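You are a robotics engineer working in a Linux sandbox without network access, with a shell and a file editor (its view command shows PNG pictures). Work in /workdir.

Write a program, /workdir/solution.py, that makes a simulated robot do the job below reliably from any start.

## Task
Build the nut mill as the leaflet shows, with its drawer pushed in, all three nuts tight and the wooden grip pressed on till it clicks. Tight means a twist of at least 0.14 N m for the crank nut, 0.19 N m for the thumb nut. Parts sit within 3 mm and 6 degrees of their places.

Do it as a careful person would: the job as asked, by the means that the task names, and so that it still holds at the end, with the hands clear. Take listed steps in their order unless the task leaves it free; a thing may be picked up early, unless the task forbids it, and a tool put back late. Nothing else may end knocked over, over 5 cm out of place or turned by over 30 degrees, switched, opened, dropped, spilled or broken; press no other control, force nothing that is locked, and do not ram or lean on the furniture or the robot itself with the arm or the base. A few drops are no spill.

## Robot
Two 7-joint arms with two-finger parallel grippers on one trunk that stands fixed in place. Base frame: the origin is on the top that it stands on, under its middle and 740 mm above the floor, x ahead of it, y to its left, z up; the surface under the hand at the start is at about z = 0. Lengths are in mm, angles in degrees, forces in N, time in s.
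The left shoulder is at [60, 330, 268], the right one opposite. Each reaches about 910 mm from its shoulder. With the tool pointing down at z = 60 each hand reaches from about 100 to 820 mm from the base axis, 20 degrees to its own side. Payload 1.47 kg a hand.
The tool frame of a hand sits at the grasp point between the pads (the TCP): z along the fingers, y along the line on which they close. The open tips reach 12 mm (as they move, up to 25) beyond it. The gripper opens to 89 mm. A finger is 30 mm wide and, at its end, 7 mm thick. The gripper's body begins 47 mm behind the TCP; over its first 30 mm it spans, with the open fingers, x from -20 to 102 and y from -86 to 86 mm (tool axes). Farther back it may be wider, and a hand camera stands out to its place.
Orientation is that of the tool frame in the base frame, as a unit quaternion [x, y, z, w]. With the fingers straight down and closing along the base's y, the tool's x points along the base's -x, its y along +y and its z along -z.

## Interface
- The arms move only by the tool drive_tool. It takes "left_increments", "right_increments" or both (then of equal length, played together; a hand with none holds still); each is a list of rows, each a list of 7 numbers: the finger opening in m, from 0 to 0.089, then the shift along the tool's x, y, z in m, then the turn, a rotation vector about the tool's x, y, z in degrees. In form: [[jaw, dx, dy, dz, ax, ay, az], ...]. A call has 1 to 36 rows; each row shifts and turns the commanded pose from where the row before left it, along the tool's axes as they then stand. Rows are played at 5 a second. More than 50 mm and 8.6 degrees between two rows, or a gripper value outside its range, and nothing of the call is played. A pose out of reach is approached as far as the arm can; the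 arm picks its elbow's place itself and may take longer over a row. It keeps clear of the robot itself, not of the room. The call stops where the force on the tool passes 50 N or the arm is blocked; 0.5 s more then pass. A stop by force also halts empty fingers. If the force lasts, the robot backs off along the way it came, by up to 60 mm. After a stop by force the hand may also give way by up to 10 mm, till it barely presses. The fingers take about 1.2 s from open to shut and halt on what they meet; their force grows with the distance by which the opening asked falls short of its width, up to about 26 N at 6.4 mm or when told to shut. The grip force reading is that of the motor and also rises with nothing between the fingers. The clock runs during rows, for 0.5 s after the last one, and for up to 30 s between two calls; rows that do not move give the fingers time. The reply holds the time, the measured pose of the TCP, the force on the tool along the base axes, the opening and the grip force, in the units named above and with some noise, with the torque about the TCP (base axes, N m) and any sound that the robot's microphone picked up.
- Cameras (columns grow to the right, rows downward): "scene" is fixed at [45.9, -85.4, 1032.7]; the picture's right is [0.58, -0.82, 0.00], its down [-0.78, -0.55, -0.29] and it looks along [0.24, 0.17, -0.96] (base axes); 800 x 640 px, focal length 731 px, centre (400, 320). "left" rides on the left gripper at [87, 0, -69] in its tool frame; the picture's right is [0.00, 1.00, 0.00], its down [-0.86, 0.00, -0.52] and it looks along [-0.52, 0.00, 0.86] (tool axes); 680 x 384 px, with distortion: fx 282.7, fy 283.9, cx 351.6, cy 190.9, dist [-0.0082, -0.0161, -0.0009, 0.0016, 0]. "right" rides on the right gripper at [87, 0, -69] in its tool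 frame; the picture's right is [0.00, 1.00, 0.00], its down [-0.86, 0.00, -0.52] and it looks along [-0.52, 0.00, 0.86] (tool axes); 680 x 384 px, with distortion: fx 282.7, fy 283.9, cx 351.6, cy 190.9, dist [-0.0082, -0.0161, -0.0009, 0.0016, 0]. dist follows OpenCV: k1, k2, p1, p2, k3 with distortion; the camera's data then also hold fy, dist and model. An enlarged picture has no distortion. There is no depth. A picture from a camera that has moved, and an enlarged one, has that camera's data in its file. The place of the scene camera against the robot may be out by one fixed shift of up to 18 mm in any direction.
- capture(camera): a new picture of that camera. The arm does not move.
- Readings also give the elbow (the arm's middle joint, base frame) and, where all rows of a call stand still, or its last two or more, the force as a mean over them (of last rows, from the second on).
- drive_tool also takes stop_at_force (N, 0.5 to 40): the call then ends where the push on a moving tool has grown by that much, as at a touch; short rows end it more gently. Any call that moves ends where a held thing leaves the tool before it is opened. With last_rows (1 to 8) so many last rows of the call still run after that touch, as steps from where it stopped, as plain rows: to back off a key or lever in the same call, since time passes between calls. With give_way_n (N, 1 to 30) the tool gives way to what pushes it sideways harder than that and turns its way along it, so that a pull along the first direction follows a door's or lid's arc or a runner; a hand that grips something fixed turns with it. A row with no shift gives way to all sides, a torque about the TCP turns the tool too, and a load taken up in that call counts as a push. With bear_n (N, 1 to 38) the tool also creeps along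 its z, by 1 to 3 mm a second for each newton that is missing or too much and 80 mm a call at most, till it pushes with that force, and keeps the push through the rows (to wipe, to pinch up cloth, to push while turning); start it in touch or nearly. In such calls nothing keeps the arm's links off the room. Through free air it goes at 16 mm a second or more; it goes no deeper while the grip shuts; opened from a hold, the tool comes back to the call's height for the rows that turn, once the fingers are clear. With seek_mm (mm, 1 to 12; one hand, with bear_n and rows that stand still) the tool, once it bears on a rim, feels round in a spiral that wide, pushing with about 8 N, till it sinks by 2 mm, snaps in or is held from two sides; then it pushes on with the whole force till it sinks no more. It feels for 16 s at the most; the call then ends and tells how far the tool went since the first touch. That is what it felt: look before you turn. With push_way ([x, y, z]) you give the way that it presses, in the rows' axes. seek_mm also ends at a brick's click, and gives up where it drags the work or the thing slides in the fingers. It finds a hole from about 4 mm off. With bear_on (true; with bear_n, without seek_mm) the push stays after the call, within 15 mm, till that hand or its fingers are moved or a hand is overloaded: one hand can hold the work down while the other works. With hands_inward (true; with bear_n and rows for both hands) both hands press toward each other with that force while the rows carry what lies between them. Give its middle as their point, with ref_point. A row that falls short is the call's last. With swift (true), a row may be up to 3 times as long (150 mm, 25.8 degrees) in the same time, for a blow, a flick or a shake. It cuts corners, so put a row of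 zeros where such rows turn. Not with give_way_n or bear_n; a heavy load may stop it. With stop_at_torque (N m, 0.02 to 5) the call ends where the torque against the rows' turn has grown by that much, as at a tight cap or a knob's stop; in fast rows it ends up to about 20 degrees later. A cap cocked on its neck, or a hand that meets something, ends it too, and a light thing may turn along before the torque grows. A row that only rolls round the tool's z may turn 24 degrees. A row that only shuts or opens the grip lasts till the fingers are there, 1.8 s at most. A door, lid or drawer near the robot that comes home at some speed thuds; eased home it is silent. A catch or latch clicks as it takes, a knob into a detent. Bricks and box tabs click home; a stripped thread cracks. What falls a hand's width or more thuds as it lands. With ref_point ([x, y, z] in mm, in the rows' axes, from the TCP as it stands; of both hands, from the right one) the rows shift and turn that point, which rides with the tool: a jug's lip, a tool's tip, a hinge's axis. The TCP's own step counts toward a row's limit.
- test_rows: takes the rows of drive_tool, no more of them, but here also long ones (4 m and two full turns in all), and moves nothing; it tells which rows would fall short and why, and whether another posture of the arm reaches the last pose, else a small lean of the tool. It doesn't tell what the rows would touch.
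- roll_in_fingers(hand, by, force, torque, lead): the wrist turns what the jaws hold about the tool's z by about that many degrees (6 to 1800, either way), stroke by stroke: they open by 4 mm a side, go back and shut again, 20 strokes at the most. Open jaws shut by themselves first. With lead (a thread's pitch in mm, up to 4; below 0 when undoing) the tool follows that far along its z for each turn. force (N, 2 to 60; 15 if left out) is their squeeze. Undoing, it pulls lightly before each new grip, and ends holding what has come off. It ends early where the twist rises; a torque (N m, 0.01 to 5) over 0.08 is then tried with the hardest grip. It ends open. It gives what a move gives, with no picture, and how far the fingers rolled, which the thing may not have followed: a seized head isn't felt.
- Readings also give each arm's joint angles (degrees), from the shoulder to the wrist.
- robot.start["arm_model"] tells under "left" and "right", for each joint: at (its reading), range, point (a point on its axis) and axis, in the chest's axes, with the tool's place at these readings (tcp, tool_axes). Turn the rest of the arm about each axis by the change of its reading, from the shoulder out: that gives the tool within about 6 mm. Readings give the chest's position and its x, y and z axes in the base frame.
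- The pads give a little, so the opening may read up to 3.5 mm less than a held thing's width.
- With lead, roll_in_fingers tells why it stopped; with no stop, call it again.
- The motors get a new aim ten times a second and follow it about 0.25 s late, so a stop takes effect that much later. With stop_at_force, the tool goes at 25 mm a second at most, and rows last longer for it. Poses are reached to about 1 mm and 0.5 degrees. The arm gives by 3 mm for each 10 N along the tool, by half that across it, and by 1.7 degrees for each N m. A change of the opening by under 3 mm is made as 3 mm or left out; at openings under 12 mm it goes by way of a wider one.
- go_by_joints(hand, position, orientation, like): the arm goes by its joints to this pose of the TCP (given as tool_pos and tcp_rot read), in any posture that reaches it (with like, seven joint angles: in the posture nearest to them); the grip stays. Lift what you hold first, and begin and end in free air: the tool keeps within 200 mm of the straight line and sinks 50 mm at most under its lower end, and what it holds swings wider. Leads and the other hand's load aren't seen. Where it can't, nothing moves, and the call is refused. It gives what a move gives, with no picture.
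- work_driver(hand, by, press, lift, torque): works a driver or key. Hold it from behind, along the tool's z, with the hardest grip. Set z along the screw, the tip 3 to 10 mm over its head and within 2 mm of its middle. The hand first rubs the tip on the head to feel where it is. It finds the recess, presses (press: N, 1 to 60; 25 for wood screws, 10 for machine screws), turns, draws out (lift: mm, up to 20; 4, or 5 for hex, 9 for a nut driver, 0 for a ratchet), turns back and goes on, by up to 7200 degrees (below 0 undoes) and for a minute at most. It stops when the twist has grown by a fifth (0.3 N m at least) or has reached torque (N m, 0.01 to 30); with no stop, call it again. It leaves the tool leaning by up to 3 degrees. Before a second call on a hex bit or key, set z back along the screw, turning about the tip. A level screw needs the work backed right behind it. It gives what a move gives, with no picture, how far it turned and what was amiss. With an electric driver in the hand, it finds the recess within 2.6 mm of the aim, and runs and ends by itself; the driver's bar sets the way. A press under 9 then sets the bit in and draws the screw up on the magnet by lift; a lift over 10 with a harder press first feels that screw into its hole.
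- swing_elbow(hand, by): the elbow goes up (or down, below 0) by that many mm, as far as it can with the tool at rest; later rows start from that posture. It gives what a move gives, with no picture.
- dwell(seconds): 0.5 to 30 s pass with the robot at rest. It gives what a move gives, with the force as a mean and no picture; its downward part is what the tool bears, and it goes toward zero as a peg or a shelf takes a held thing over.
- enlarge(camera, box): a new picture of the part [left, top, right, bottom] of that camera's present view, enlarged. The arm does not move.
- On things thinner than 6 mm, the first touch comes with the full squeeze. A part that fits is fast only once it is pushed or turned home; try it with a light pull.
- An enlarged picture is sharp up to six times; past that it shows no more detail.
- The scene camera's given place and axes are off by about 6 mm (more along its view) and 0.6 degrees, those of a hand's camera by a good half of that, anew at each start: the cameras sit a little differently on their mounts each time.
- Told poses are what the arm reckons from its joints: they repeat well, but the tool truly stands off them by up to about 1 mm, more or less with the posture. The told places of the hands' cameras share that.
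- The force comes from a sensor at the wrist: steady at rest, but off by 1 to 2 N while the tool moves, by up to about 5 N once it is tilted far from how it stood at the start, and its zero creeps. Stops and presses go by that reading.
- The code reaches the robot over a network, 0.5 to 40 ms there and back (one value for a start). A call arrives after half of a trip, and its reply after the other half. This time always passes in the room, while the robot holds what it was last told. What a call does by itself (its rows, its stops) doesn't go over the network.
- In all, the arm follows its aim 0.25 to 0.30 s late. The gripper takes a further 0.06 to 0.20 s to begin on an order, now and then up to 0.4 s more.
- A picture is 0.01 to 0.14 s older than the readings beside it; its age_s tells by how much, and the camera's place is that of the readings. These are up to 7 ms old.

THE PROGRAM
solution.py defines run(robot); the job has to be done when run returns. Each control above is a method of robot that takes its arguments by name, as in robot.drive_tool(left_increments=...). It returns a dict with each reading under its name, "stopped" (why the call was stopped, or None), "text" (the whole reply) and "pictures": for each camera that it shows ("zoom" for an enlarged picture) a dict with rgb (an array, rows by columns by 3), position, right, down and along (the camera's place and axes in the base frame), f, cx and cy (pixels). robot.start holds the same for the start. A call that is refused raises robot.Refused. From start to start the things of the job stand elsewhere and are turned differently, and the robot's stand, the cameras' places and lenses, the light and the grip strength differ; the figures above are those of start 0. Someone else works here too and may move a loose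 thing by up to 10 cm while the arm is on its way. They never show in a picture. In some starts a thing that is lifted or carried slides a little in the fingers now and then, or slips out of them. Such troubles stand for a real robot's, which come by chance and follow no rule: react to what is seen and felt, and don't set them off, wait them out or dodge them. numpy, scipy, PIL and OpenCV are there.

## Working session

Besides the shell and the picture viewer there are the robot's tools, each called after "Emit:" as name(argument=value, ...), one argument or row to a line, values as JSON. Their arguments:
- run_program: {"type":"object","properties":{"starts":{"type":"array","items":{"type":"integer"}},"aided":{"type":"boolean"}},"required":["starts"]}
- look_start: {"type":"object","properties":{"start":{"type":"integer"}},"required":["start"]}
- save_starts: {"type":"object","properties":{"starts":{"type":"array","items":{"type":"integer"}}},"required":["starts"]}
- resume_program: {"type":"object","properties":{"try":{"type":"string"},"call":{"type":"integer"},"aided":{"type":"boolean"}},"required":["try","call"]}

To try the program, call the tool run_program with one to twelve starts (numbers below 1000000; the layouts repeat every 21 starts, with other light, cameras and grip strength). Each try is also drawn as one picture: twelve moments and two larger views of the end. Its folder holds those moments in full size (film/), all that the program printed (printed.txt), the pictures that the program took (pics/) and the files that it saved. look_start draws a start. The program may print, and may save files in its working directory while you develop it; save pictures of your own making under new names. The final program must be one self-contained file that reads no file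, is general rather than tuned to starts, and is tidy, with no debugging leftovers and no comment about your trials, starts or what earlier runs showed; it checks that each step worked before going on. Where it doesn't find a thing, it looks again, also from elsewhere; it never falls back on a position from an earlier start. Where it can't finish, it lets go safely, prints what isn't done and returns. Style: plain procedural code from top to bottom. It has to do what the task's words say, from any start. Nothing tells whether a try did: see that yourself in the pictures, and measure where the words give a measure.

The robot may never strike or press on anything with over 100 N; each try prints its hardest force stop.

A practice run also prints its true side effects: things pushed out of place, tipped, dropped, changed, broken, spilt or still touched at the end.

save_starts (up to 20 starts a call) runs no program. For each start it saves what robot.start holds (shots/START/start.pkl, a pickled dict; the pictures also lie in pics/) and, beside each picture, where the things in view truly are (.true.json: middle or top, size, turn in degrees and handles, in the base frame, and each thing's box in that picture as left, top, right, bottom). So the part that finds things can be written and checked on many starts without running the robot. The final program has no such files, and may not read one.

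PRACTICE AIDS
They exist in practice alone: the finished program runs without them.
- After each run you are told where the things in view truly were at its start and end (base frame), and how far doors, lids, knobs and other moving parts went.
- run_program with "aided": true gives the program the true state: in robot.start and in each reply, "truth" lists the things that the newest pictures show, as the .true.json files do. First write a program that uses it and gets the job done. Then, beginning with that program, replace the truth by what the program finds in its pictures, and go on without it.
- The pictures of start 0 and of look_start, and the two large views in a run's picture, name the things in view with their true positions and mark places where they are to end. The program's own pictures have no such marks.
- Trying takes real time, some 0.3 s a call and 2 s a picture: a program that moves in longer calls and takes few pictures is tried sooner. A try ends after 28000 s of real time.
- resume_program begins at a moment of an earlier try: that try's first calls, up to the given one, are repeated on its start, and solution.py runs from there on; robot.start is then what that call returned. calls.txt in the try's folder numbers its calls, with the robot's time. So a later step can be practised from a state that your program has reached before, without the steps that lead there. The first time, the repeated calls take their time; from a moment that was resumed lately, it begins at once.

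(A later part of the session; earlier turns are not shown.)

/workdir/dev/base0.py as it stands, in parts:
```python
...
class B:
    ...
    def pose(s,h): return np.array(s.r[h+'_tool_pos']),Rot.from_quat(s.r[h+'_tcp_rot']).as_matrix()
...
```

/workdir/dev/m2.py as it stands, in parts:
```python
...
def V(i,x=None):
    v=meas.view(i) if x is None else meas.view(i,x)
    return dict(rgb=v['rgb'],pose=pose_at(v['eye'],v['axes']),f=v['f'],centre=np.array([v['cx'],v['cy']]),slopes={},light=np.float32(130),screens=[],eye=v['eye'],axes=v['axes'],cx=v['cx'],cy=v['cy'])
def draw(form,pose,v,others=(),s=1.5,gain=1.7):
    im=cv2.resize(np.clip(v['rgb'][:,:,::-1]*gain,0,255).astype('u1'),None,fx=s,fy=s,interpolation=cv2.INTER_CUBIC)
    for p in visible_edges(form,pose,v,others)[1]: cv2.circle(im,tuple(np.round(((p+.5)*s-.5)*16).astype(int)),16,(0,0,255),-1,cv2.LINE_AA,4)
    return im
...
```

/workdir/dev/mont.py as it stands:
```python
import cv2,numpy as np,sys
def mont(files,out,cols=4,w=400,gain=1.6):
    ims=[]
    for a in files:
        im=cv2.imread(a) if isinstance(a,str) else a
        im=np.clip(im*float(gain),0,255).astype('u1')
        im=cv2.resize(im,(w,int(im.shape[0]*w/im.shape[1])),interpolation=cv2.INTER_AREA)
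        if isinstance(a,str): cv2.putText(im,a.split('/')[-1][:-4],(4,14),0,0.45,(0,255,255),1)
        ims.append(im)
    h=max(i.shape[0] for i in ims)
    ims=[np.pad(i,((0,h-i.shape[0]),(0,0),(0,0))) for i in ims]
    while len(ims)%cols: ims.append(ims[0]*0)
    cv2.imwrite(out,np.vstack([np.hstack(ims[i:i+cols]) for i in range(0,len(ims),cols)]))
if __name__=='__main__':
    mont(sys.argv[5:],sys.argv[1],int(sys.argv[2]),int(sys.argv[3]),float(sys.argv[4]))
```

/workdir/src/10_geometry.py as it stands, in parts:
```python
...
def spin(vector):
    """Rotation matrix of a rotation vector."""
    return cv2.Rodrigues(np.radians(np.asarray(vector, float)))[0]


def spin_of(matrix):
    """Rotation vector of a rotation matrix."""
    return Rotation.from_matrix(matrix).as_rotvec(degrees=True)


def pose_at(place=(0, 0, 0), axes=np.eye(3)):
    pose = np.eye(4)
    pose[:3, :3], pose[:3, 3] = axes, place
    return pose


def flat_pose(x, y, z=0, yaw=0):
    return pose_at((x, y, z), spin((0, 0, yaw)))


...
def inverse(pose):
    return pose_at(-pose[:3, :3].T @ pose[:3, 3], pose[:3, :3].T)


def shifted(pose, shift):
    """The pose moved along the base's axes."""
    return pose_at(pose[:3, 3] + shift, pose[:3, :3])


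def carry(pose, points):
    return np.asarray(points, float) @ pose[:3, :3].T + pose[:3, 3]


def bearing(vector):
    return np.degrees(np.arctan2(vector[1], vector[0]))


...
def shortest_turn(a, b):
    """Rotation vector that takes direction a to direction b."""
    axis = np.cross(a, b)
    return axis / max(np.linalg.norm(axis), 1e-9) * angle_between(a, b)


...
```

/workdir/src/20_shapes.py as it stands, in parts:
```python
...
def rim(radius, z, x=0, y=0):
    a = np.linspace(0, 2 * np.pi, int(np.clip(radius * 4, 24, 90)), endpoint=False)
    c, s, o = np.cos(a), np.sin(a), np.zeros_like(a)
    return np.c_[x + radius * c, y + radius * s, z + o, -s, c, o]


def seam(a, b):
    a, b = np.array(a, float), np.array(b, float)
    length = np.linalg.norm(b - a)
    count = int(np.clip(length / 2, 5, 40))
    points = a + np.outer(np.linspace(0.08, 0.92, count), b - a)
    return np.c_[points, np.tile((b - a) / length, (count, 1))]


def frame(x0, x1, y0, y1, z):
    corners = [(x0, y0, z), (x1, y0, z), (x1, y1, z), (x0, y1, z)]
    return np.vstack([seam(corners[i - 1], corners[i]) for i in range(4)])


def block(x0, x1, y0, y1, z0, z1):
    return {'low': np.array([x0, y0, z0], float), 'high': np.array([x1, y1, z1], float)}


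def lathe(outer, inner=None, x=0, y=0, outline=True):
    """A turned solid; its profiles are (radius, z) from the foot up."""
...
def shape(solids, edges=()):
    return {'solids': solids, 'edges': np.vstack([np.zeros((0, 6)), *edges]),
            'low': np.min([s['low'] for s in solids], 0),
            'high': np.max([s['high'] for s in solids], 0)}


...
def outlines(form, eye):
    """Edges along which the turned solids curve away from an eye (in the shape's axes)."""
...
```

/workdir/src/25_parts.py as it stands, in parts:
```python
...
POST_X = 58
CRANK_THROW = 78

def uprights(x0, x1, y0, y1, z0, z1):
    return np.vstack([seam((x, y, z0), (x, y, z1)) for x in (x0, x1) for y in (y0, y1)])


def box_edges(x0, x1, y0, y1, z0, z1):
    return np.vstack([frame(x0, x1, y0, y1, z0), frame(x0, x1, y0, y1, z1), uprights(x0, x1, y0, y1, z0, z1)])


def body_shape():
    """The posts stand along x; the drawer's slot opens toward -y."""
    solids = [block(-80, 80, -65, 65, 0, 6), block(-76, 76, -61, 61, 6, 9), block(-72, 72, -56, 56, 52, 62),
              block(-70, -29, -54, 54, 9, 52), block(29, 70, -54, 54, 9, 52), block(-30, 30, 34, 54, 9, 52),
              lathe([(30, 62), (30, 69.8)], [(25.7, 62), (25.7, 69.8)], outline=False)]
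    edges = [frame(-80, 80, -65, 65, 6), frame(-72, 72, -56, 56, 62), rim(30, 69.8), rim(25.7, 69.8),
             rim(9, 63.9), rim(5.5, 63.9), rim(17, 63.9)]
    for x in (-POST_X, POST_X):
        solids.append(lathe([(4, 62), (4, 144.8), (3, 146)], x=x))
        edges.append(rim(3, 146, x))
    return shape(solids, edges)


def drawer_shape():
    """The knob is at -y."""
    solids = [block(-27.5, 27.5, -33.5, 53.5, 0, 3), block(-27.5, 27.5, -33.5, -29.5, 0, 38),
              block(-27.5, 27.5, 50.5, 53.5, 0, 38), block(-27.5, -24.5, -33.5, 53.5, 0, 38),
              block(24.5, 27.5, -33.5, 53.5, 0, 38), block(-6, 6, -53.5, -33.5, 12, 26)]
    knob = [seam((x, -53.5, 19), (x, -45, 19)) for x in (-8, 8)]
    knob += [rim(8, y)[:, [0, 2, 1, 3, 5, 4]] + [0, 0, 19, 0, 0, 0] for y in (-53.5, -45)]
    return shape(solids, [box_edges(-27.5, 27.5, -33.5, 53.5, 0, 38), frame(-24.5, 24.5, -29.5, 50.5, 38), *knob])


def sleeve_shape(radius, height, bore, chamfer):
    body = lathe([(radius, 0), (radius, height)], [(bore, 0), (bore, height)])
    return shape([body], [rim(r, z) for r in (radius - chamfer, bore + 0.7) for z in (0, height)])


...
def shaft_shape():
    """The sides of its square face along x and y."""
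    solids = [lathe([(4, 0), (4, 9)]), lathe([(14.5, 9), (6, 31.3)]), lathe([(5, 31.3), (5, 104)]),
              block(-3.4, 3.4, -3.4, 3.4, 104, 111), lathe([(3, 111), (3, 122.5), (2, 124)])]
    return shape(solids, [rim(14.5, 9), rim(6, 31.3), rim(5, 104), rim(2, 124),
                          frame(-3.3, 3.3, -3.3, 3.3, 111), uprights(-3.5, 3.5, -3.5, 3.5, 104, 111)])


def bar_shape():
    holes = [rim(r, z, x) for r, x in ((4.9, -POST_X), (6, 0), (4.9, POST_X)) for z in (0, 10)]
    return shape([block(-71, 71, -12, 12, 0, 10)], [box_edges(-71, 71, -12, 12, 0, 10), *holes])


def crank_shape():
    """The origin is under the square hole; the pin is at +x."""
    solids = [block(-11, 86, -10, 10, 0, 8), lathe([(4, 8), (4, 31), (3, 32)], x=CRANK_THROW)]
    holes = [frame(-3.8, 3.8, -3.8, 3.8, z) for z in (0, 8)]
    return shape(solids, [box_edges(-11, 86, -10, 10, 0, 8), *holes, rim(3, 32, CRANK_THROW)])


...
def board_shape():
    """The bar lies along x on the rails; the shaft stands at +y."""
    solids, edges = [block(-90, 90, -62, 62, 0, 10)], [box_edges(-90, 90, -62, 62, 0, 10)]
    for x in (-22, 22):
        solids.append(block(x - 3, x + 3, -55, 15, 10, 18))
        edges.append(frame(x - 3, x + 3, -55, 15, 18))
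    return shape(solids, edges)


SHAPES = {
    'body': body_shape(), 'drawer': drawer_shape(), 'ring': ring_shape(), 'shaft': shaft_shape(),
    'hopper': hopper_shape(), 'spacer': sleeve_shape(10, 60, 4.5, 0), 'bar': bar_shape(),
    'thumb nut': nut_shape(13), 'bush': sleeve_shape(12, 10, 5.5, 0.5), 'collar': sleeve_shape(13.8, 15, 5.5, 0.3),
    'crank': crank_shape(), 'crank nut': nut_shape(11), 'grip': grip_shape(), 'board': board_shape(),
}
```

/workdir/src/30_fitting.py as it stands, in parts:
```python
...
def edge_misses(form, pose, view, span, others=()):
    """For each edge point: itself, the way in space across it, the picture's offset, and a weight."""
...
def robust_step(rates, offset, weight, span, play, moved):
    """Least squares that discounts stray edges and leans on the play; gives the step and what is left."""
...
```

View /workdir/dev/m.png

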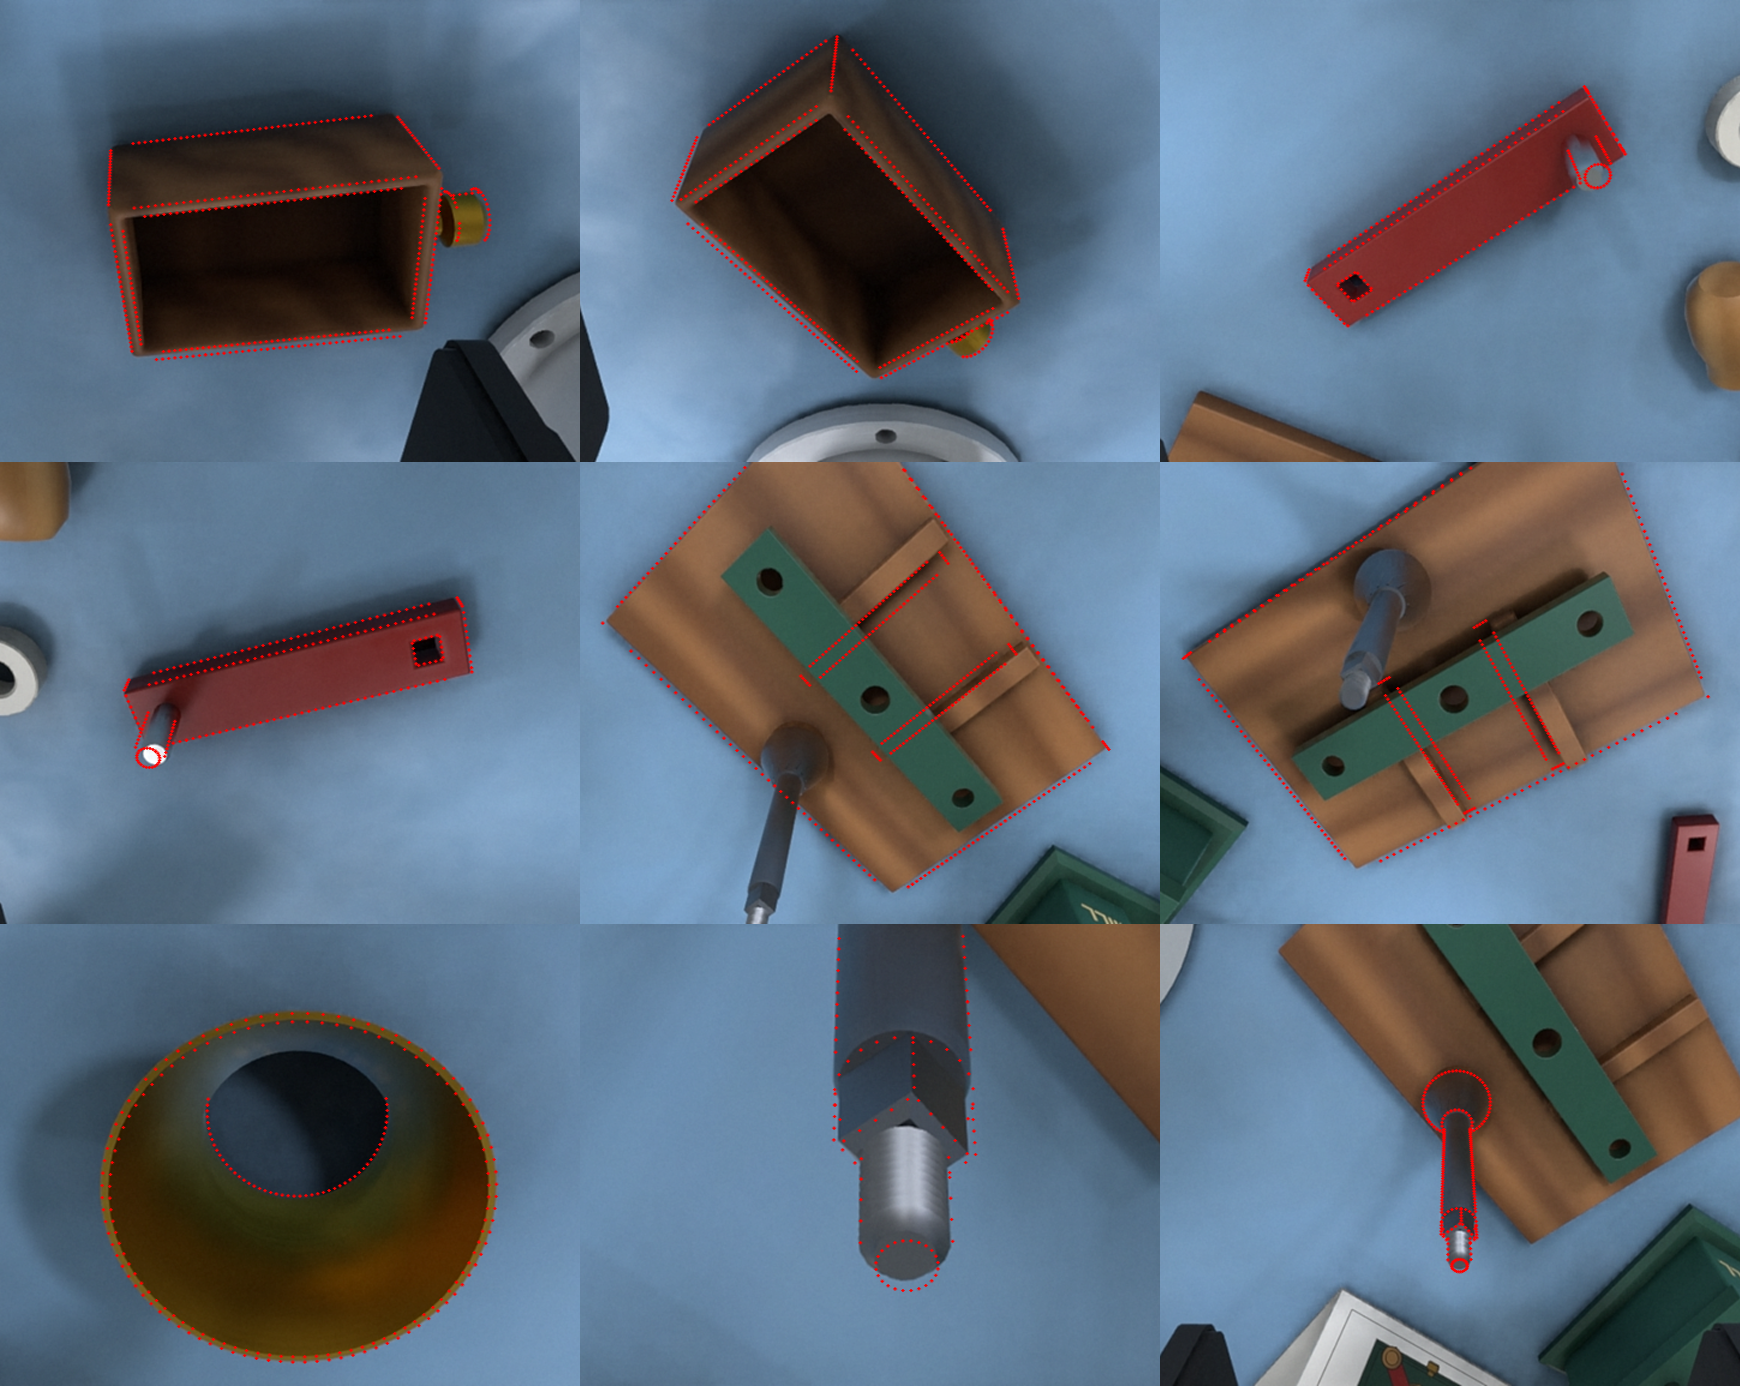

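```bash
cd /workdir && cat > dev/dims.py <<'EOF'
from m2 import *
def dims(mk,par,pose,views,free=(0,1,5),spans=(3,2,1.2,.8,.5,.4,.4,.3,.3),others=()):
    """fit parameters (dict) of mk(**par) and pose"""
    keys=list(par); x=np.array([par[k] for k in keys],float)
    for span in spans:
        f=mk(**dict(zip(keys,x))); A=[];B=[];W=[]
        fs=[mk(**dict(zip(keys,x+1e-3*e))) for e in np.eye(len(x))]
        for v in views:
            eye=carry(inverse(pose),v['pose'][:3,3]); al=lambda g:carry(pose,np.vstack([g['edges'],*outlines(g,eye)])[:,:3])
            P=al(f); pts,ways,off,w=edge_misses(f,pose,v,span,others)
            if not len(pts): continue
            idx=np.linalg.norm(pts[:,None]-P[None],axis=2).argmin(1)
            D=[((al(g)[idx]-P[idx])*ways).sum(1)/1e-3 if len(al(g))==len(P) else np.zeros(len(idx)) for g in fs]
            A.append(np.c_[ways,np.radians(np.cross(pts-pose[:3,3],ways)),np.array(D).T]);B.append(off);W.append(w)
        A,B,W=map(np.concatenate,(A,B,W)); play=np.r_[[2 if i in free else 1e-4 for i in range(6)],np.ones(len(x))*1.5]
        st,miss=robust_step(A,B,W,span,play,np.zeros(len(play))); x+=st[6:]; pose=pose_at(pose[:3,3]+st[:3],spin(st[3:6])@pose[:3,:3])
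    print({k:round(float(a),2) for k,a in zip(keys,x)},pose[:3,3],'%.2f'%bearing(pose[:3,0]),'match %.2f'%np.mean(W*np.exp(-(miss/.3)**2)))
    return mk(**dict(zip(keys,x))),pose
EOF
cat > /tmp/a.py <<'EOF'
import sys; sys.path.insert(0,'/workdir/dev')
from dims import *
from mont import mont
import pickle; P=pickle.load(open('/tmp/P.pkl','rb')); Z=lambda p,z=0:shifted(p,[0,0,z-p[2,3]]); Vs=lambda ids:[V(i) for i in ids]; R={}
def crank(a,b,w,t,h,thr,pr,ph,tr): return shape([block(a,b,-w,w,0,t),lathe([(pr,t),(pr,ph-1),(tr,ph)],x=thr)],[box_edges(a,b,-w,w,0,t),frame(-h,h,-h,h,t),rim(tr,ph,thr)])
R['crank']=dims(crank,dict(a=-11.1,b=86.1,w=10.1,t=10.1,h=3.8,thr=78,pr=4,ph=32,tr=2.5),Z(P['crank']),Vs([72,73,74]))
def drawer(w,a,b,h,wi,ai,bi,kr,kz,k0,k1,hi):
    knob=[rim(kr,y)[:,[0,2,1,3,5,4]]+[0,0,kz,0,0,0] for y in (k0,k1)]
    return shape([block(-w,w,a,ai,0,h),block(-w,w,bi,b,0,h),block(-w,-wi,a,b,0,h),block(wi,w,a,b,0,h),block(-w,w,a,b,0,3),block(-5,5,k0,a,kz-5,kz+5)],[box_edges(-w,w,a,b,0,h),frame(-wi,wi,ai,bi,hi),*knob])
R['drawer']=dims(drawer,dict(w=27,a=-33.5,b=53.5,h=37.5,wi=23.5,ai=-29.5,bi=49.5,kr=8.1,kz=19,k0=-53.5,k1=-45,hi=37.5),Z(P['drawer']),Vs([45,46,47]),free=(0,5))
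def board(t,x,w,y0,y1,a,b): return shape([block(-a,a,-b,b,0,t)]+[block(s*x-w,s*x+w,y0,y1,t,18) for s in (-1,1)],[box_edges(-a,a,-b,b,0,t)]+[frame(s*x-w,s*x+w,y0,y1,18) for s in (-1,1)])
R['board']=dims(board,dict(t=4.1,x=28,w=4.1,y0=-56.2,y1=16.1,a=90.1,b=62.1),Z(P['board']),Vs([75,76,77,78,81,84]),others=[(SHAPES['bar'],P['bar']),(SHAPES['shaft'],P['shaft'])])
def bar(a,b,t,r,c,x): return shape([block(-a,a,-b,b,0,t)],[box_edges(-a,a,-b,b,0,t),rim(r,t,-x),rim(r,t,x),rim(c,t)])
R['bar']=dims(bar,dict(a=71.1,b=12.1,t=10.1,r=4.9,c=6,x=58),Z(P['bar'],17.7),Vs([75,76,77]))
def shaft(r,z1,s0,s1,z2,tr,z3,z4,t2):
    return shape([lathe([(14.5,9),(6,31.3)]),lathe([(r,31.3),(r,z1)]),block(-s1,s1,-s1,s1,z1,z2),lathe([(tr,z2),(tr,z3),(t2,z4)])],[rim(14.5,9),rim(6,31.3),rim(r,z1),rim(t2,z4),frame(-s1,s1,-s1,s1,z2)]+[seam((a*s0,b*s0,z1),(a*s1,b*s1,z2)) for a in (-1,1) for b in (-1,1)])
R['shaft']=dims(shaft,dict(r=5,z1=103,s0=3.5,s1=3.3,z2=111,tr=3,z3=122,z4=123.5,t2=1.8),Z(P['shaft'],10.7),Vs(range(78,87)),free=(0,1,3,4,5),spans=(1,.6,.4,.3,.2,.2,.2))
print(carry(inverse(P['board']),[P['shaft'][:3,3],P['bar'][:3,3]]))
ims=[draw(*R[k],V(i),s=1.2,gain=1.5)[:,120:700] for k,i in (('drawer',45),('crank',74),('board',76),('shaft',79))]
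mont(ims,'/workdir/dev/m.png',4,480,1)
EOF
python3 /tmp/a.py
```

```text
{'a': -10.7, 'b': 85.69, 'w': 9.81, 't': 9.17, 'h': 3.77, 'thr': 75.94, 'pr': 4.01, 'ph': 31.68, 'tr': 2.95} [245.31   3.1    0.  ] 142.49 match 0.63
{'w': 26.98, 'a': -33.58, 'b': 53.42, 'h': 36.99, 'wi': 24.98, 'ai': -28.07, 'bi': 50.83, 'kr': 7.37, 'kz': 20.3, 'k0': -51.77, 'k1': -43.03, 'hi': 39.36} [135.51 473.81  -0.  ] 8.75 match 0.53
{'t': 6.93, 'x': 29.9, 'w': 4.72, 'y0': -59.4, 'y1': 16.11, 'a': 89.88, 'b': 61.96} [385.99  35.95  -0.  ] -101.78 match 0.59
{'a': 70.9, 'b': 11.91, 't': 9.43, 'r': 4.61, 'c': 5.63, 'x': 58.1} [383.02  36.72  17.7 ] -101.79 match 0.67
{'r': 4.92, 'z1': 103.56, 's0': 2.92, 's1': 3.25, 'z2': 110.95, 'tr': 3.05, 'z3': 122.0, 'z4': 123.35, 't2': 2.02} [427.51  27.32  10.7 ] -101.65 match 0.55
[[ 0.21 42.34 10.9 ]
 [ 0.03 -2.98 17.68]]
```

View /workdir/dev/m.png

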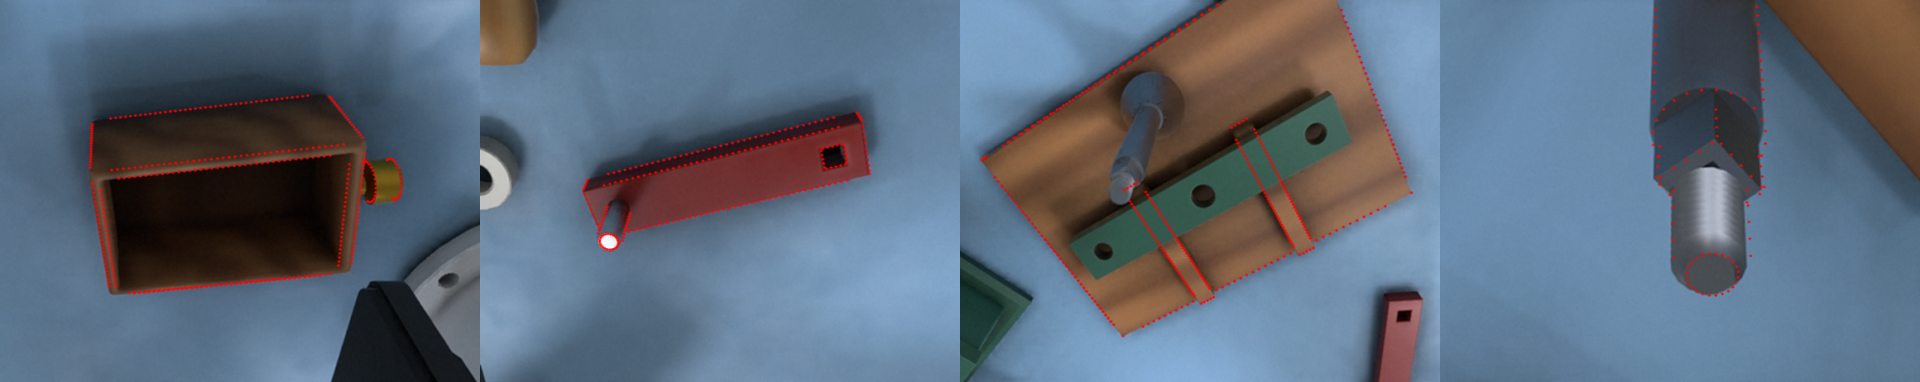

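```bash
cd /workdir && python3 - <<'EOF'
import re
p='src/25_parts.py'; s=open(p).read()
s=s.replace('CRANK_THROW = 78','CRANK_THROW = 76')
a=s.index('    solids = [block(-27.5, 27.5, -33.5, 53.5, 0, 3)'); b=s.index('def sleeve_shape')
s=s[:a]+'''    solids = [block(-27, 27, -33.5, 53.5, 0, 3), block(-27, 27, -33.5, -28.5, 0, 37.5),
              block(-27, 27, 50, 53.5, 0, 37.5), block(-27, -24, -33.5, 53.5, 0, 37.5),
              block(24, 27, -33.5, 53.5, 0, 37.5), block(-5, 5, -53, -33.5, 15, 25)]
    knob = [rim(7.5, y)[:, [0, 2, 1, 3, 5, 4]] + [0, 0, 20, 0, 0, 0] for y in (-52, -43)]
    return shape(solids, [box_edges(-27, 27, -33.5, 53.4, 0, 37.2), frame(-24, 24, -28.5, 50, 38), *knob])


'''+s[b:]
s=s.replace('lathe([(5, 31.3), (5, 104)])','lathe([(5, 31.3), (5, 103.6)])').replace('block(-3.4, 3.4, -3.4, 3.4, 104, 111), lathe([(3, 111), (3, 122.5), (2, 124)])','block(-3.3, 3.3, -3.3, 3.3, 103.6, 111), lathe([(3, 111), (3, 122.2), (2, 123.5)])')
s=s.replace('rim(5, 104), rim(2, 124)','rim(5, 103.6), rim(2, 123.5)').replace('uprights(-3.5, 3.5, -3.5, 3.5, 104, 111)','uprights(-3.4, 3.4, -3.4, 3.4, 103.6, 111)')
s=s.replace('((4.9, -POST_X), (6, 0), (4.9, POST_X)) for z in (0, 10)','((4.6, -POST_X), (5.6, 0), (4.6, POST_X)) for z in (0, 9.7)').replace('[block(-71, 71, -12, 12, 0, 10)], [box_edges(-71, 71, -12, 12, 0, 10)','[block(-71, 71, -12, 12, 0, 9.7)], [box_edges(-71, 71, -12, 12, 0, 9.7)')
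s=s.replace('block(-11, 86, -10, 10, 0, 8), lathe([(4, 8), (4, 31)','block(-11, 86, -10, 10, 0, 9.5), lathe([(4, 9.5), (4, 31)').replace('for z in (0, 8)]','for z in (0, 9.5)]').replace('box_edges(-11, 86, -10, 10, 0, 8)','box_edges(-10.8, 85.8, -9.85, 9.85, 0, 9.5)')
a=s.index('    solids, edges = [block(-90, 90'); b=s.index('    return shape(solids, edges)\n\n\nSHAPES')
s=s[:a]+'''    solids, edges = [block(-90, 90, -62, 62, 0, 7.5)], [box_edges(-90, 90, -62, 62, 0, 7.5)]
    for x in (-30, 30):
        solids.append(block(x - 5, x + 5, -59.5, 16, 7.5, 18))
        edges.append(frame(x - 4.8, x + 4.8, -59.5, 16, 18))
'''+s[b:]
open(p,'w').write(s)
p='src/20_shapes.py'; s=open(p).read()
s+='''

def distance_to(form, points):
    """How far each point lies outside the shape (below zero: inside); hollows count as filled."""
    nearest = np.full(len(points), np.inf)
    for solid in form['solids']:
        beyond = np.maximum(solid['low'] - points, points - solid['high'])
        if 'outer' in solid:
            radius = np.interp(points[:, 2], solid['outer'][:, 1], solid['outer'][:, 0])
            beyond = np.c_[np.linalg.norm(points[:, :2] - solid['axis'], axis=1) - radius, beyond[:, 2]]
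        nearest = np.minimum(nearest, np.linalg.norm(beyond.clip(0), axis=1) + beyond.max(1).clip(max=0))
    return nearest


def spread(low, high, step):
    return np.linspace(low, high, int(np.ceil((high - low) / step)) + 1)


def surface(form):
    """Points all over the shape's surface."""
    if 'surface' not in form:
        points = []
        for solid in form['solids']:
            if 'outer' in solid:
                for z in spread(solid['low'][2], solid['high'][2], 4):
                    points.append(rim(np.interp(z, *solid['outer'].T[::-1]), z, *solid['axis'])[::2, :3])
            else:
                grid = np.stack(np.meshgrid(*map(spread, solid['low'], solid['high'], (6, 6, 6))), -1).reshape(-1, 3)
                points.append(grid[((grid == solid['low']) | (grid == solid['high'])).any(1)])
        form['surface'] = np.vstack(points)
    return form['surface']
'''
open(p,'w').write(s)
EOF
cat > src/40_hands.py <<'EOF'
# ---------------------------------------------------------------------------------------------
# The hands
# ---------------------------------------------------------------------------------------------

HANDS = ('left', 'right')
WIDEST = 89


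def call(work, control, **arguments):
    reply = getattr(work['robot'], control)(**arguments)
    if 'left_tool_pos' in reply:
        work['readings'] = reply
    return reply


def tool_pose(work, hand):
    readings = work['readings']
    return pose_at(readings[hand + '_tool_pos'], Rotation.from_quat(readings[hand + '_tcp_rot']).as_matrix())


def tool_axes(heading, pitch=0):
    """Fingers down, with the camera toward the heading; the pitch leans the wrist away from it."""
    return spin((0, 0, heading)) @ np.diag([1, -1, -1]) @ spin((0, pitch, 0))


def finger_reach(opening):
    """How far the finger tips stand beyond the grasp point."""
    return np.interp(opening, (0, 30, 45, 60, 76, 89), (25, 24.7, 23.6, 21.5, 17.5, 12))


def hand_shape(opening):
    tip, pad, bulge = finger_reach(opening), opening / 2, 57 + opening / 3
    solids = [block(-25, 25, -52, 52, -80, -47), block(-38, 38, -52, 52, -150, -80), block(-57, -30, -16, 16, -122, -78),
              block(70, 108, -16, 16, -102, -63), block(30, 95, -12, 12, -132, -90), lathe([(46, -295), (46, -150)])]
    for half, thick, z0, z1 in ((15.5, 7.5, tip - 10, tip), (16, 12, tip - 41, tip - 10),
                                (14, 30, tip - 56, tip - 41), (14, bulge - pad, -90, tip - 56)):
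        solids += [block(-half, half, pad, pad + thick, z0, z1), block(-half, half, -pad - thick, -pad, z0, z1)]
    return shape(solids)


def between(start, end, step, turn=8):
    """Poses along the straight way to the end, at most step and turn apart."""
    shift, twist = end[:3, 3] - start[:3, 3], spin_of(start[:3, :3].T @ end[:3, :3])
    count = int(max(np.linalg.norm(shift) / step, np.linalg.norm(twist) / turn)) + 1
    return [pose_at(start[:3, 3] + shift * t, start[:3, :3] @ spin(twist * t)) for t in np.arange(1, count + 1) / count]


def rows_through(work, hand, poses):
    rows, at = [], tool_pose(work, hand)
    for pose in poses:
        change, at = inverse(at) @ pose, pose
        rows.append([work['jaw'][hand] / 1000, *(change[:3, 3] / 1000).tolist(), *spin_of(change[:3, :3]).tolist()])
    return rows


def drive(work, hand, poses, **options):
    """Takes the tool through the poses; tells why it stopped early, if it did."""
    rows = rows_through(work, hand, poses)
    for first in range(0, len(rows), 36):
        reply = call(work, 'drive_tool', **{hand + '_increments': rows[first:first + 36]}, **options)
        if reply['stopped']:
            return reply['stopped']
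    return None


def go_straight(work, hand, pose, step=20, **options):
    return drive(work, hand, between(tool_pose(work, hand), pose, step) + [pose], **options)


def settle(work, hand, pose, within=0.25):
    """Corrects what the arm has fallen short of the pose in free air."""
    for _ in range(5):
        miss = inverse(tool_pose(work, hand)) @ pose
        if np.linalg.norm(miss[:3, 3]) < within and np.linalg.norm(spin_of(miss[:3, :3])) < 1.5 * within:
            break
        go_straight(work, hand, pose)


def set_jaw(work, hand, opening):
    """Opens or shuts the fingers; gives the opening that they reach."""
    work['jaw'][hand] = float(np.clip(opening, 0, WIDEST))
    drive(work, hand, [tool_pose(work, hand)] * 2)
    return work['readings'][hand + '_opening']


def force_on(work, hand):
    return np.array(work['readings'][hand + '_wrist_force'])
EOF
cat > src/45_routes.py <<'EOF'
# ---------------------------------------------------------------------------------------------
# Room to move
# ---------------------------------------------------------------------------------------------

UPPER_ARM, FOREARM, WRIST_OFFSET, HAND_LENGTH = 297.7, 351.2, 76, 247
ROOMY = 25


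def arm_terms(work, hand, pose):
    """A tool pose as bearing and distance from the shoulder, height, roll, and lean (two terms)."""
    out = pose[:2, 3] - work['shoulder'][hand][:2]
    axes = spin((0, 0, -bearing(out))) @ pose[:3, :3]
    lean = shortest_turn((0, 0, -1), axes[:, 2])
    return np.array([bearing(out), np.linalg.norm(out), pose[2, 3], bearing(spin(-lean) @ axes[:, 0]), *lean[:2]])


def arm_pose(work, hand, terms):
    local = pose_at((terms[1], 0, terms[2]), spin((*terms[4:], 0)) @ tool_axes(terms[3]))
    return flat_pose(*work['shoulder'][hand][:2], 0, terms[0]) @ local


def arm_balls(work, hand, pose):
    """Balls (x, y, z, radius) round the arm with its elbow up, or None where it can't take the pose."""
    shoulder, along = work['shoulder'][hand], pose[:3, 2]
    out = np.append(pose[:2, 3] - shoulder[:2], 0)
    out = spin(shortest_turn((0, 0, -1), along)) @ out / np.linalg.norm(out)
    wrist = pose[:3, 3] - HAND_LENGTH * along - WRIST_OFFSET * out
    span = np.linalg.norm(wrist - shoulder)
    if not 185 < span < UPPER_ARM + FOREARM - 12 or np.linalg.norm((wrist - shoulder)[:2]) < 95:
        return None
    way = (wrist - shoulder) / span
    up = np.array([0, 0, 1]) - way[2] * way
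    ahead = (span ** 2 + UPPER_ARM ** 2 - FOREARM ** 2) / (2 * span)
    elbow = shoulder + ahead * way + np.sqrt(UPPER_ARM ** 2 - ahead ** 2) * up / np.linalg.norm(up)
    return np.array([[*elbow + (wrist - elbow) * t, 75] for t in np.linspace(0, 1, 5)])


def obstacles(work, leave_out=()):
    """Points (x, y, z, doubt) on everything that stands in the room."""
    points = [work['room']]
    for name, thing in work['things'].items():
        if name not in leave_out and not thing.get('hand'):
            skin = carry(thing['pose'], surface(SHAPES[thing['kind']]))
            points.append(np.c_[skin, np.full(len(skin), thing['doubt'])])
    return np.vstack(points)


def room_round(form, pose, cloud):
    """How far the shape is from the cloud, up to ROOMY."""
    points = carry(inverse(pose), cloud[:, :3])
    reach = ROOMY + cloud[:, 3:]
    near = ((points > form['low'] - reach) & (points < form['high'] + reach)).all(1)
    return np.min(distance_to(form, points[near]) - cloud[near, 3], initial=ROOMY)


def clearance(work, hand, pose, opening, cloud, load=None):
    """How far hand, arm and load (a shape and its pose in the tool) stay from the cloud and the table."""
    balls = arm_balls(work, hand, pose)
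    if balls is None:
        return -np.inf
    form = hand_shape(opening)
    down = -pose[2, :3]
    lowest = max(np.maximum(solid['low'] * down, solid['high'] * down).sum() for solid in form['solids'])
    near = cloud[(np.abs(cloud[:, :3] - carry(pose, (0, 0, -60))) < 290).all(1)]
    high = cloud[cloud[:, 2] > balls[:, 2].min() - 110]
    gaps = [room_round(form, pose, near), 6 * (pose[2, 3] - lowest)]
    gaps += [np.min(np.linalg.norm(high[:, :3] - ball[:3], axis=1) - ball[3] - high[:, 3], initial=ROOMY) for ball in balls]
    if load:
        gaps.append(room_round(load[0], pose @ load[1], near))
    return min(gaps)


def load_of(work, hand):
    for thing in work['things'].values():
        if thing.get('hand') == hand:
            return SHAPES[thing['kind']], thing['in hand']
    return None


def poses_via(work, hand, stops):
    """Tool poses, a row apart, on the way through a list of arm terms."""
    poses = []
    for a, b in zip(stops, stops[1:]):
        change = np.abs(b - a)
        length = np.linalg.norm([np.radians(change[0]) * max(a[1], b[1]), change[1], change[2]])
        turn = np.hypot(abs(b[0] + b[3] - a[0] - a[3]) + change[0] * np.radians(np.abs([a[4:], b[4:]]).max() * 1.5),
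                        np.linalg.norm(change[4:]))
        count = int(np.ceil(max(length / 36, turn / 7.5) - 0.01))
        poses += [arm_pose(work, hand, a + (b - a) * (i + 1) / count) for i in range(count)]
    return poses


def detours(start, goal, side):
    """Ever longer ways from one set of arm terms to another: up, across and down."""
    def raised(terms, height):
        return np.r_[terms[:2], max(terms[2], height), terms[3:]]

    yield [start, goal]
    for height in (max(start[2], goal[2]), max(start[2], goal[2]) + 40, 230, 280, 330):
        yield [start, raised(start, height), raised(goal, height), goal]
    dice = np.random.default_rng(0)
    for _ in range(150):
        middle = [side * dice.uniform(-45, 25), dice.uniform(270, 450), dice.uniform(170, 350)]
        first, last = (raised(terms, dice.uniform(terms[2], middle[2] + 1) if terms[2] < middle[2] else 0)
                       for terms in (start, goal))
        yield [start, first, np.r_[middle, start[3], 0, 0], np.r_[middle, goal[3], 0, 0], last, goal]


def in_reach(work, hand, poses):
    """Whether the robot can follow the poses without meeting itself or a joint's end."""
    stride = max(2, -(-len(poses) // 34))
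    rows = rows_through(work, hand, poses[::-stride][::-1])
    try:
        return 'every row is in reach' in call(work, 'test_rows', **{hand + '_increments': rows})['text']
    except work['robot'].Refused:
        return False


def find_route(work, hand, goal, onward=()):
    """Poses that lead to the goal through free air, or None; the arm must reach the onward poses too."""
    start, cloud, load = tool_pose(work, hand), obstacles(work), load_of(work, hand)
    opening = work['readings'][hand + '_opening']
    ends = [(pose[:3, 3], clearance(work, hand, pose, opening, cloud, load)) for pose in (start, goal)]

    def free(pose):
        need = min(12, *(max(gap, -3) - 1 + 0.1 * np.linalg.norm(pose[:3, 3] - place) for place, gap in ends))
        return clearance(work, hand, pose, opening, cloud, load) >= need

    refusals = 0
    for stops in detours(arm_terms(work, hand, start), arm_terms(work, hand, goal), np.sign(work['shoulder'][hand][1])):
        poses = poses_via(work, hand, stops) + [goal]
        checks = [pose for a, b in zip([start] + poses, poses) for pose in between(a, b, 18)]
        if all(map(free, checks[3::5])) and all(map(free, checks)):
            if in_reach(work, hand, poses + list(onward)):
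                return poses
            refusals += 1
            if refusals == 5:
                break
    return None


def follow(work, hand, route):
    stopped = drive(work, hand, route + route[-1:])
    if stopped or np.linalg.norm(tool_pose(work, hand)[:3, 3] - route[-1][:3, 3]) > 5:
        raise RuntimeError(f'the {hand} hand did not get through: {stopped}')


def travel(work, hand, goal):
    """Takes the hand to the goal if there is a way."""
    route = find_route(work, hand, goal)
    if route:
        follow(work, hand, route)
    return bool(route)
EOF
python3 - <<'EOF'
import pickle,numpy as np
from scipy.spatial.transform import Rotation as Rot
np.set_printoptions(precision=3,suppress=True,linewidth=200)
S=pickle.load(open('/workdir/runs/007_start10/shots.pkl','rb'))
print({k:(v if k!='rgb' else v.shape) for k,v in S[1]['pic'].items()})
M=np.array([[0,1,0],[-.8558,0,-.5173],[-.5173,0,.8558]]).T
for i in (0,1,3,6,9,12,15,18,21,26,45,60,75):
    p=S[i]['pic']; R=np.array([p['right'],p['down'],p['along']]).T; t,T=S[i]['pose']
    print(i,Rot.from_matrix(T.T@R@M.T).as_rotvec(degrees=True),T.T@(p['position']-t))
for s in range(6):
  st=pickle.load(open(f'/workdir/shots/{s}/start.pkl','rb'))
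  for h in ('left','right'):
    p=st['pictures'][h]; R=np.array([p['right'],p['down'],p['along']]).T; T=Rot.from_quat(st[h+'_tcp_rot']).as_matrix()
    print(s,h,Rot.from_matrix(T.T@R@M.T).as_rotvec(degrees=True),T.T@(np.array(p['position'])-st[h+'_tool_pos']),p['f'],p['cx'],p['cy'],st[h+'_tool_pos'])
EOF
```

```text
{'position': array([385.8, 303.3, 328.4]), 'right': array([ 0.67 ,  0.742, -0.001]), 'down': array([ 0.636, -0.574,  0.516]), 'along': array([ 0.382, -0.346, -0.857]), 'f': 512.8, 'cx': 341.5, 'cy': 310.8, 'age_s': 0.03, 'rgb': (385, 680, 3)}
0 [ 0.011 -0.012 -0.019] [ 87.642  -0.134 -67.936]
1 [ 0.011 -0.012 -0.019] [ 87.642  -0.134 -67.936]
3 [ 0.004 -0.129  0.077] [ 87.443  -0.458 -68.153]
6 [-0.045 -0.11   0.009] [ 86.795  -0.732 -68.273]
9 [-0.033 -0.069  0.008] [ 85.904  -0.777 -68.038]
12 [-0.07   0.029  0.005] [ 85.852   0.026 -68.305]
15 [0.021 0.051 0.031] [ 86.256   1.062 -68.344]
18 [-0.079  0.046  0.044] [ 86.804   0.779 -68.023]
21 [-0.062  0.06   0.023] [ 86.774   0.874 -68.123]
26 [0.014 0.055 0.062] [ 86.232   0.842 -68.191]
45 [-0.121  0.003  0.021] [ 86.139  -0.978 -68.193]
60 [0.035 0.063 0.059] [ 86.432   0.834 -68.199]
75 [0.014 0.192 0.043] [ 86.607   1.205 -68.582]
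0 left [ 0.052 -0.033 -0.018] [ 87.3     0.237 -68.6  ] 282.7 351.6 190.9 [416.6, 201.3, 280.4]
0 right [0.046 0.    0.05 ] [ 86.199   0.472 -69.1  ] 282.7 351.6 190.9 [446.6, -122.0, 279.3]
1 left [-0.034  0.067  0.009] [ 87.2  -0.6 -68.3] 282.7 351.6 190.9 [361.7, 149.7, 318.8]
1 right [-0.035  0.046  0.005] [ 86.8   0.8 -68.6] 282.7 351.6 190.9 [353.4, -169.3, 351.5]
2 left [ 0.002 -0.048  0.073] [ 85.966   0.672 -66.472] 282.7 351.6 190.9 [67.9, 730.3, 269.3]
2 right [-0.029 -0.081  0.097] [ 85.8    -0.128 -68.8  ] 282.7 351.6 190.9 [461.0, 38.9, 270.3]
3 left [-0.151 -0.04   0.043] [ 86.335  -0.773 -68.227] 282.7 351.6 190.9 [402.9, 350.5, 345.6]
3 right [-0.084  0.013  0.005] [ 87.6   0.3 -68.6] 282.7 351.6 190.9 [462.2, -13.4, 361.9]
4 left [ 0.057  0.046 -0.025] [ 86.4   0.5 -68.5] 282.7 351.6 190.9 [68.0, 730.3, 322.3]
4 right [0.119 0.053 0.035] [ 86.866  -0.715 -68.876] 282.7 351.6 190.9 [461.7, 33.7, 340.5]
5 left [-0.028 -0.005  0.023] [ 86.5   0.9 -68.6] 282.7 351.6 190.9 [68.8, 730.2, 339.9]
5 right [ 0.007 -0.035  0.014] [ 86.336  -0.673 -68.727] 282.7 351.6 190.9 [388.6, 49.9, 329.2]
```

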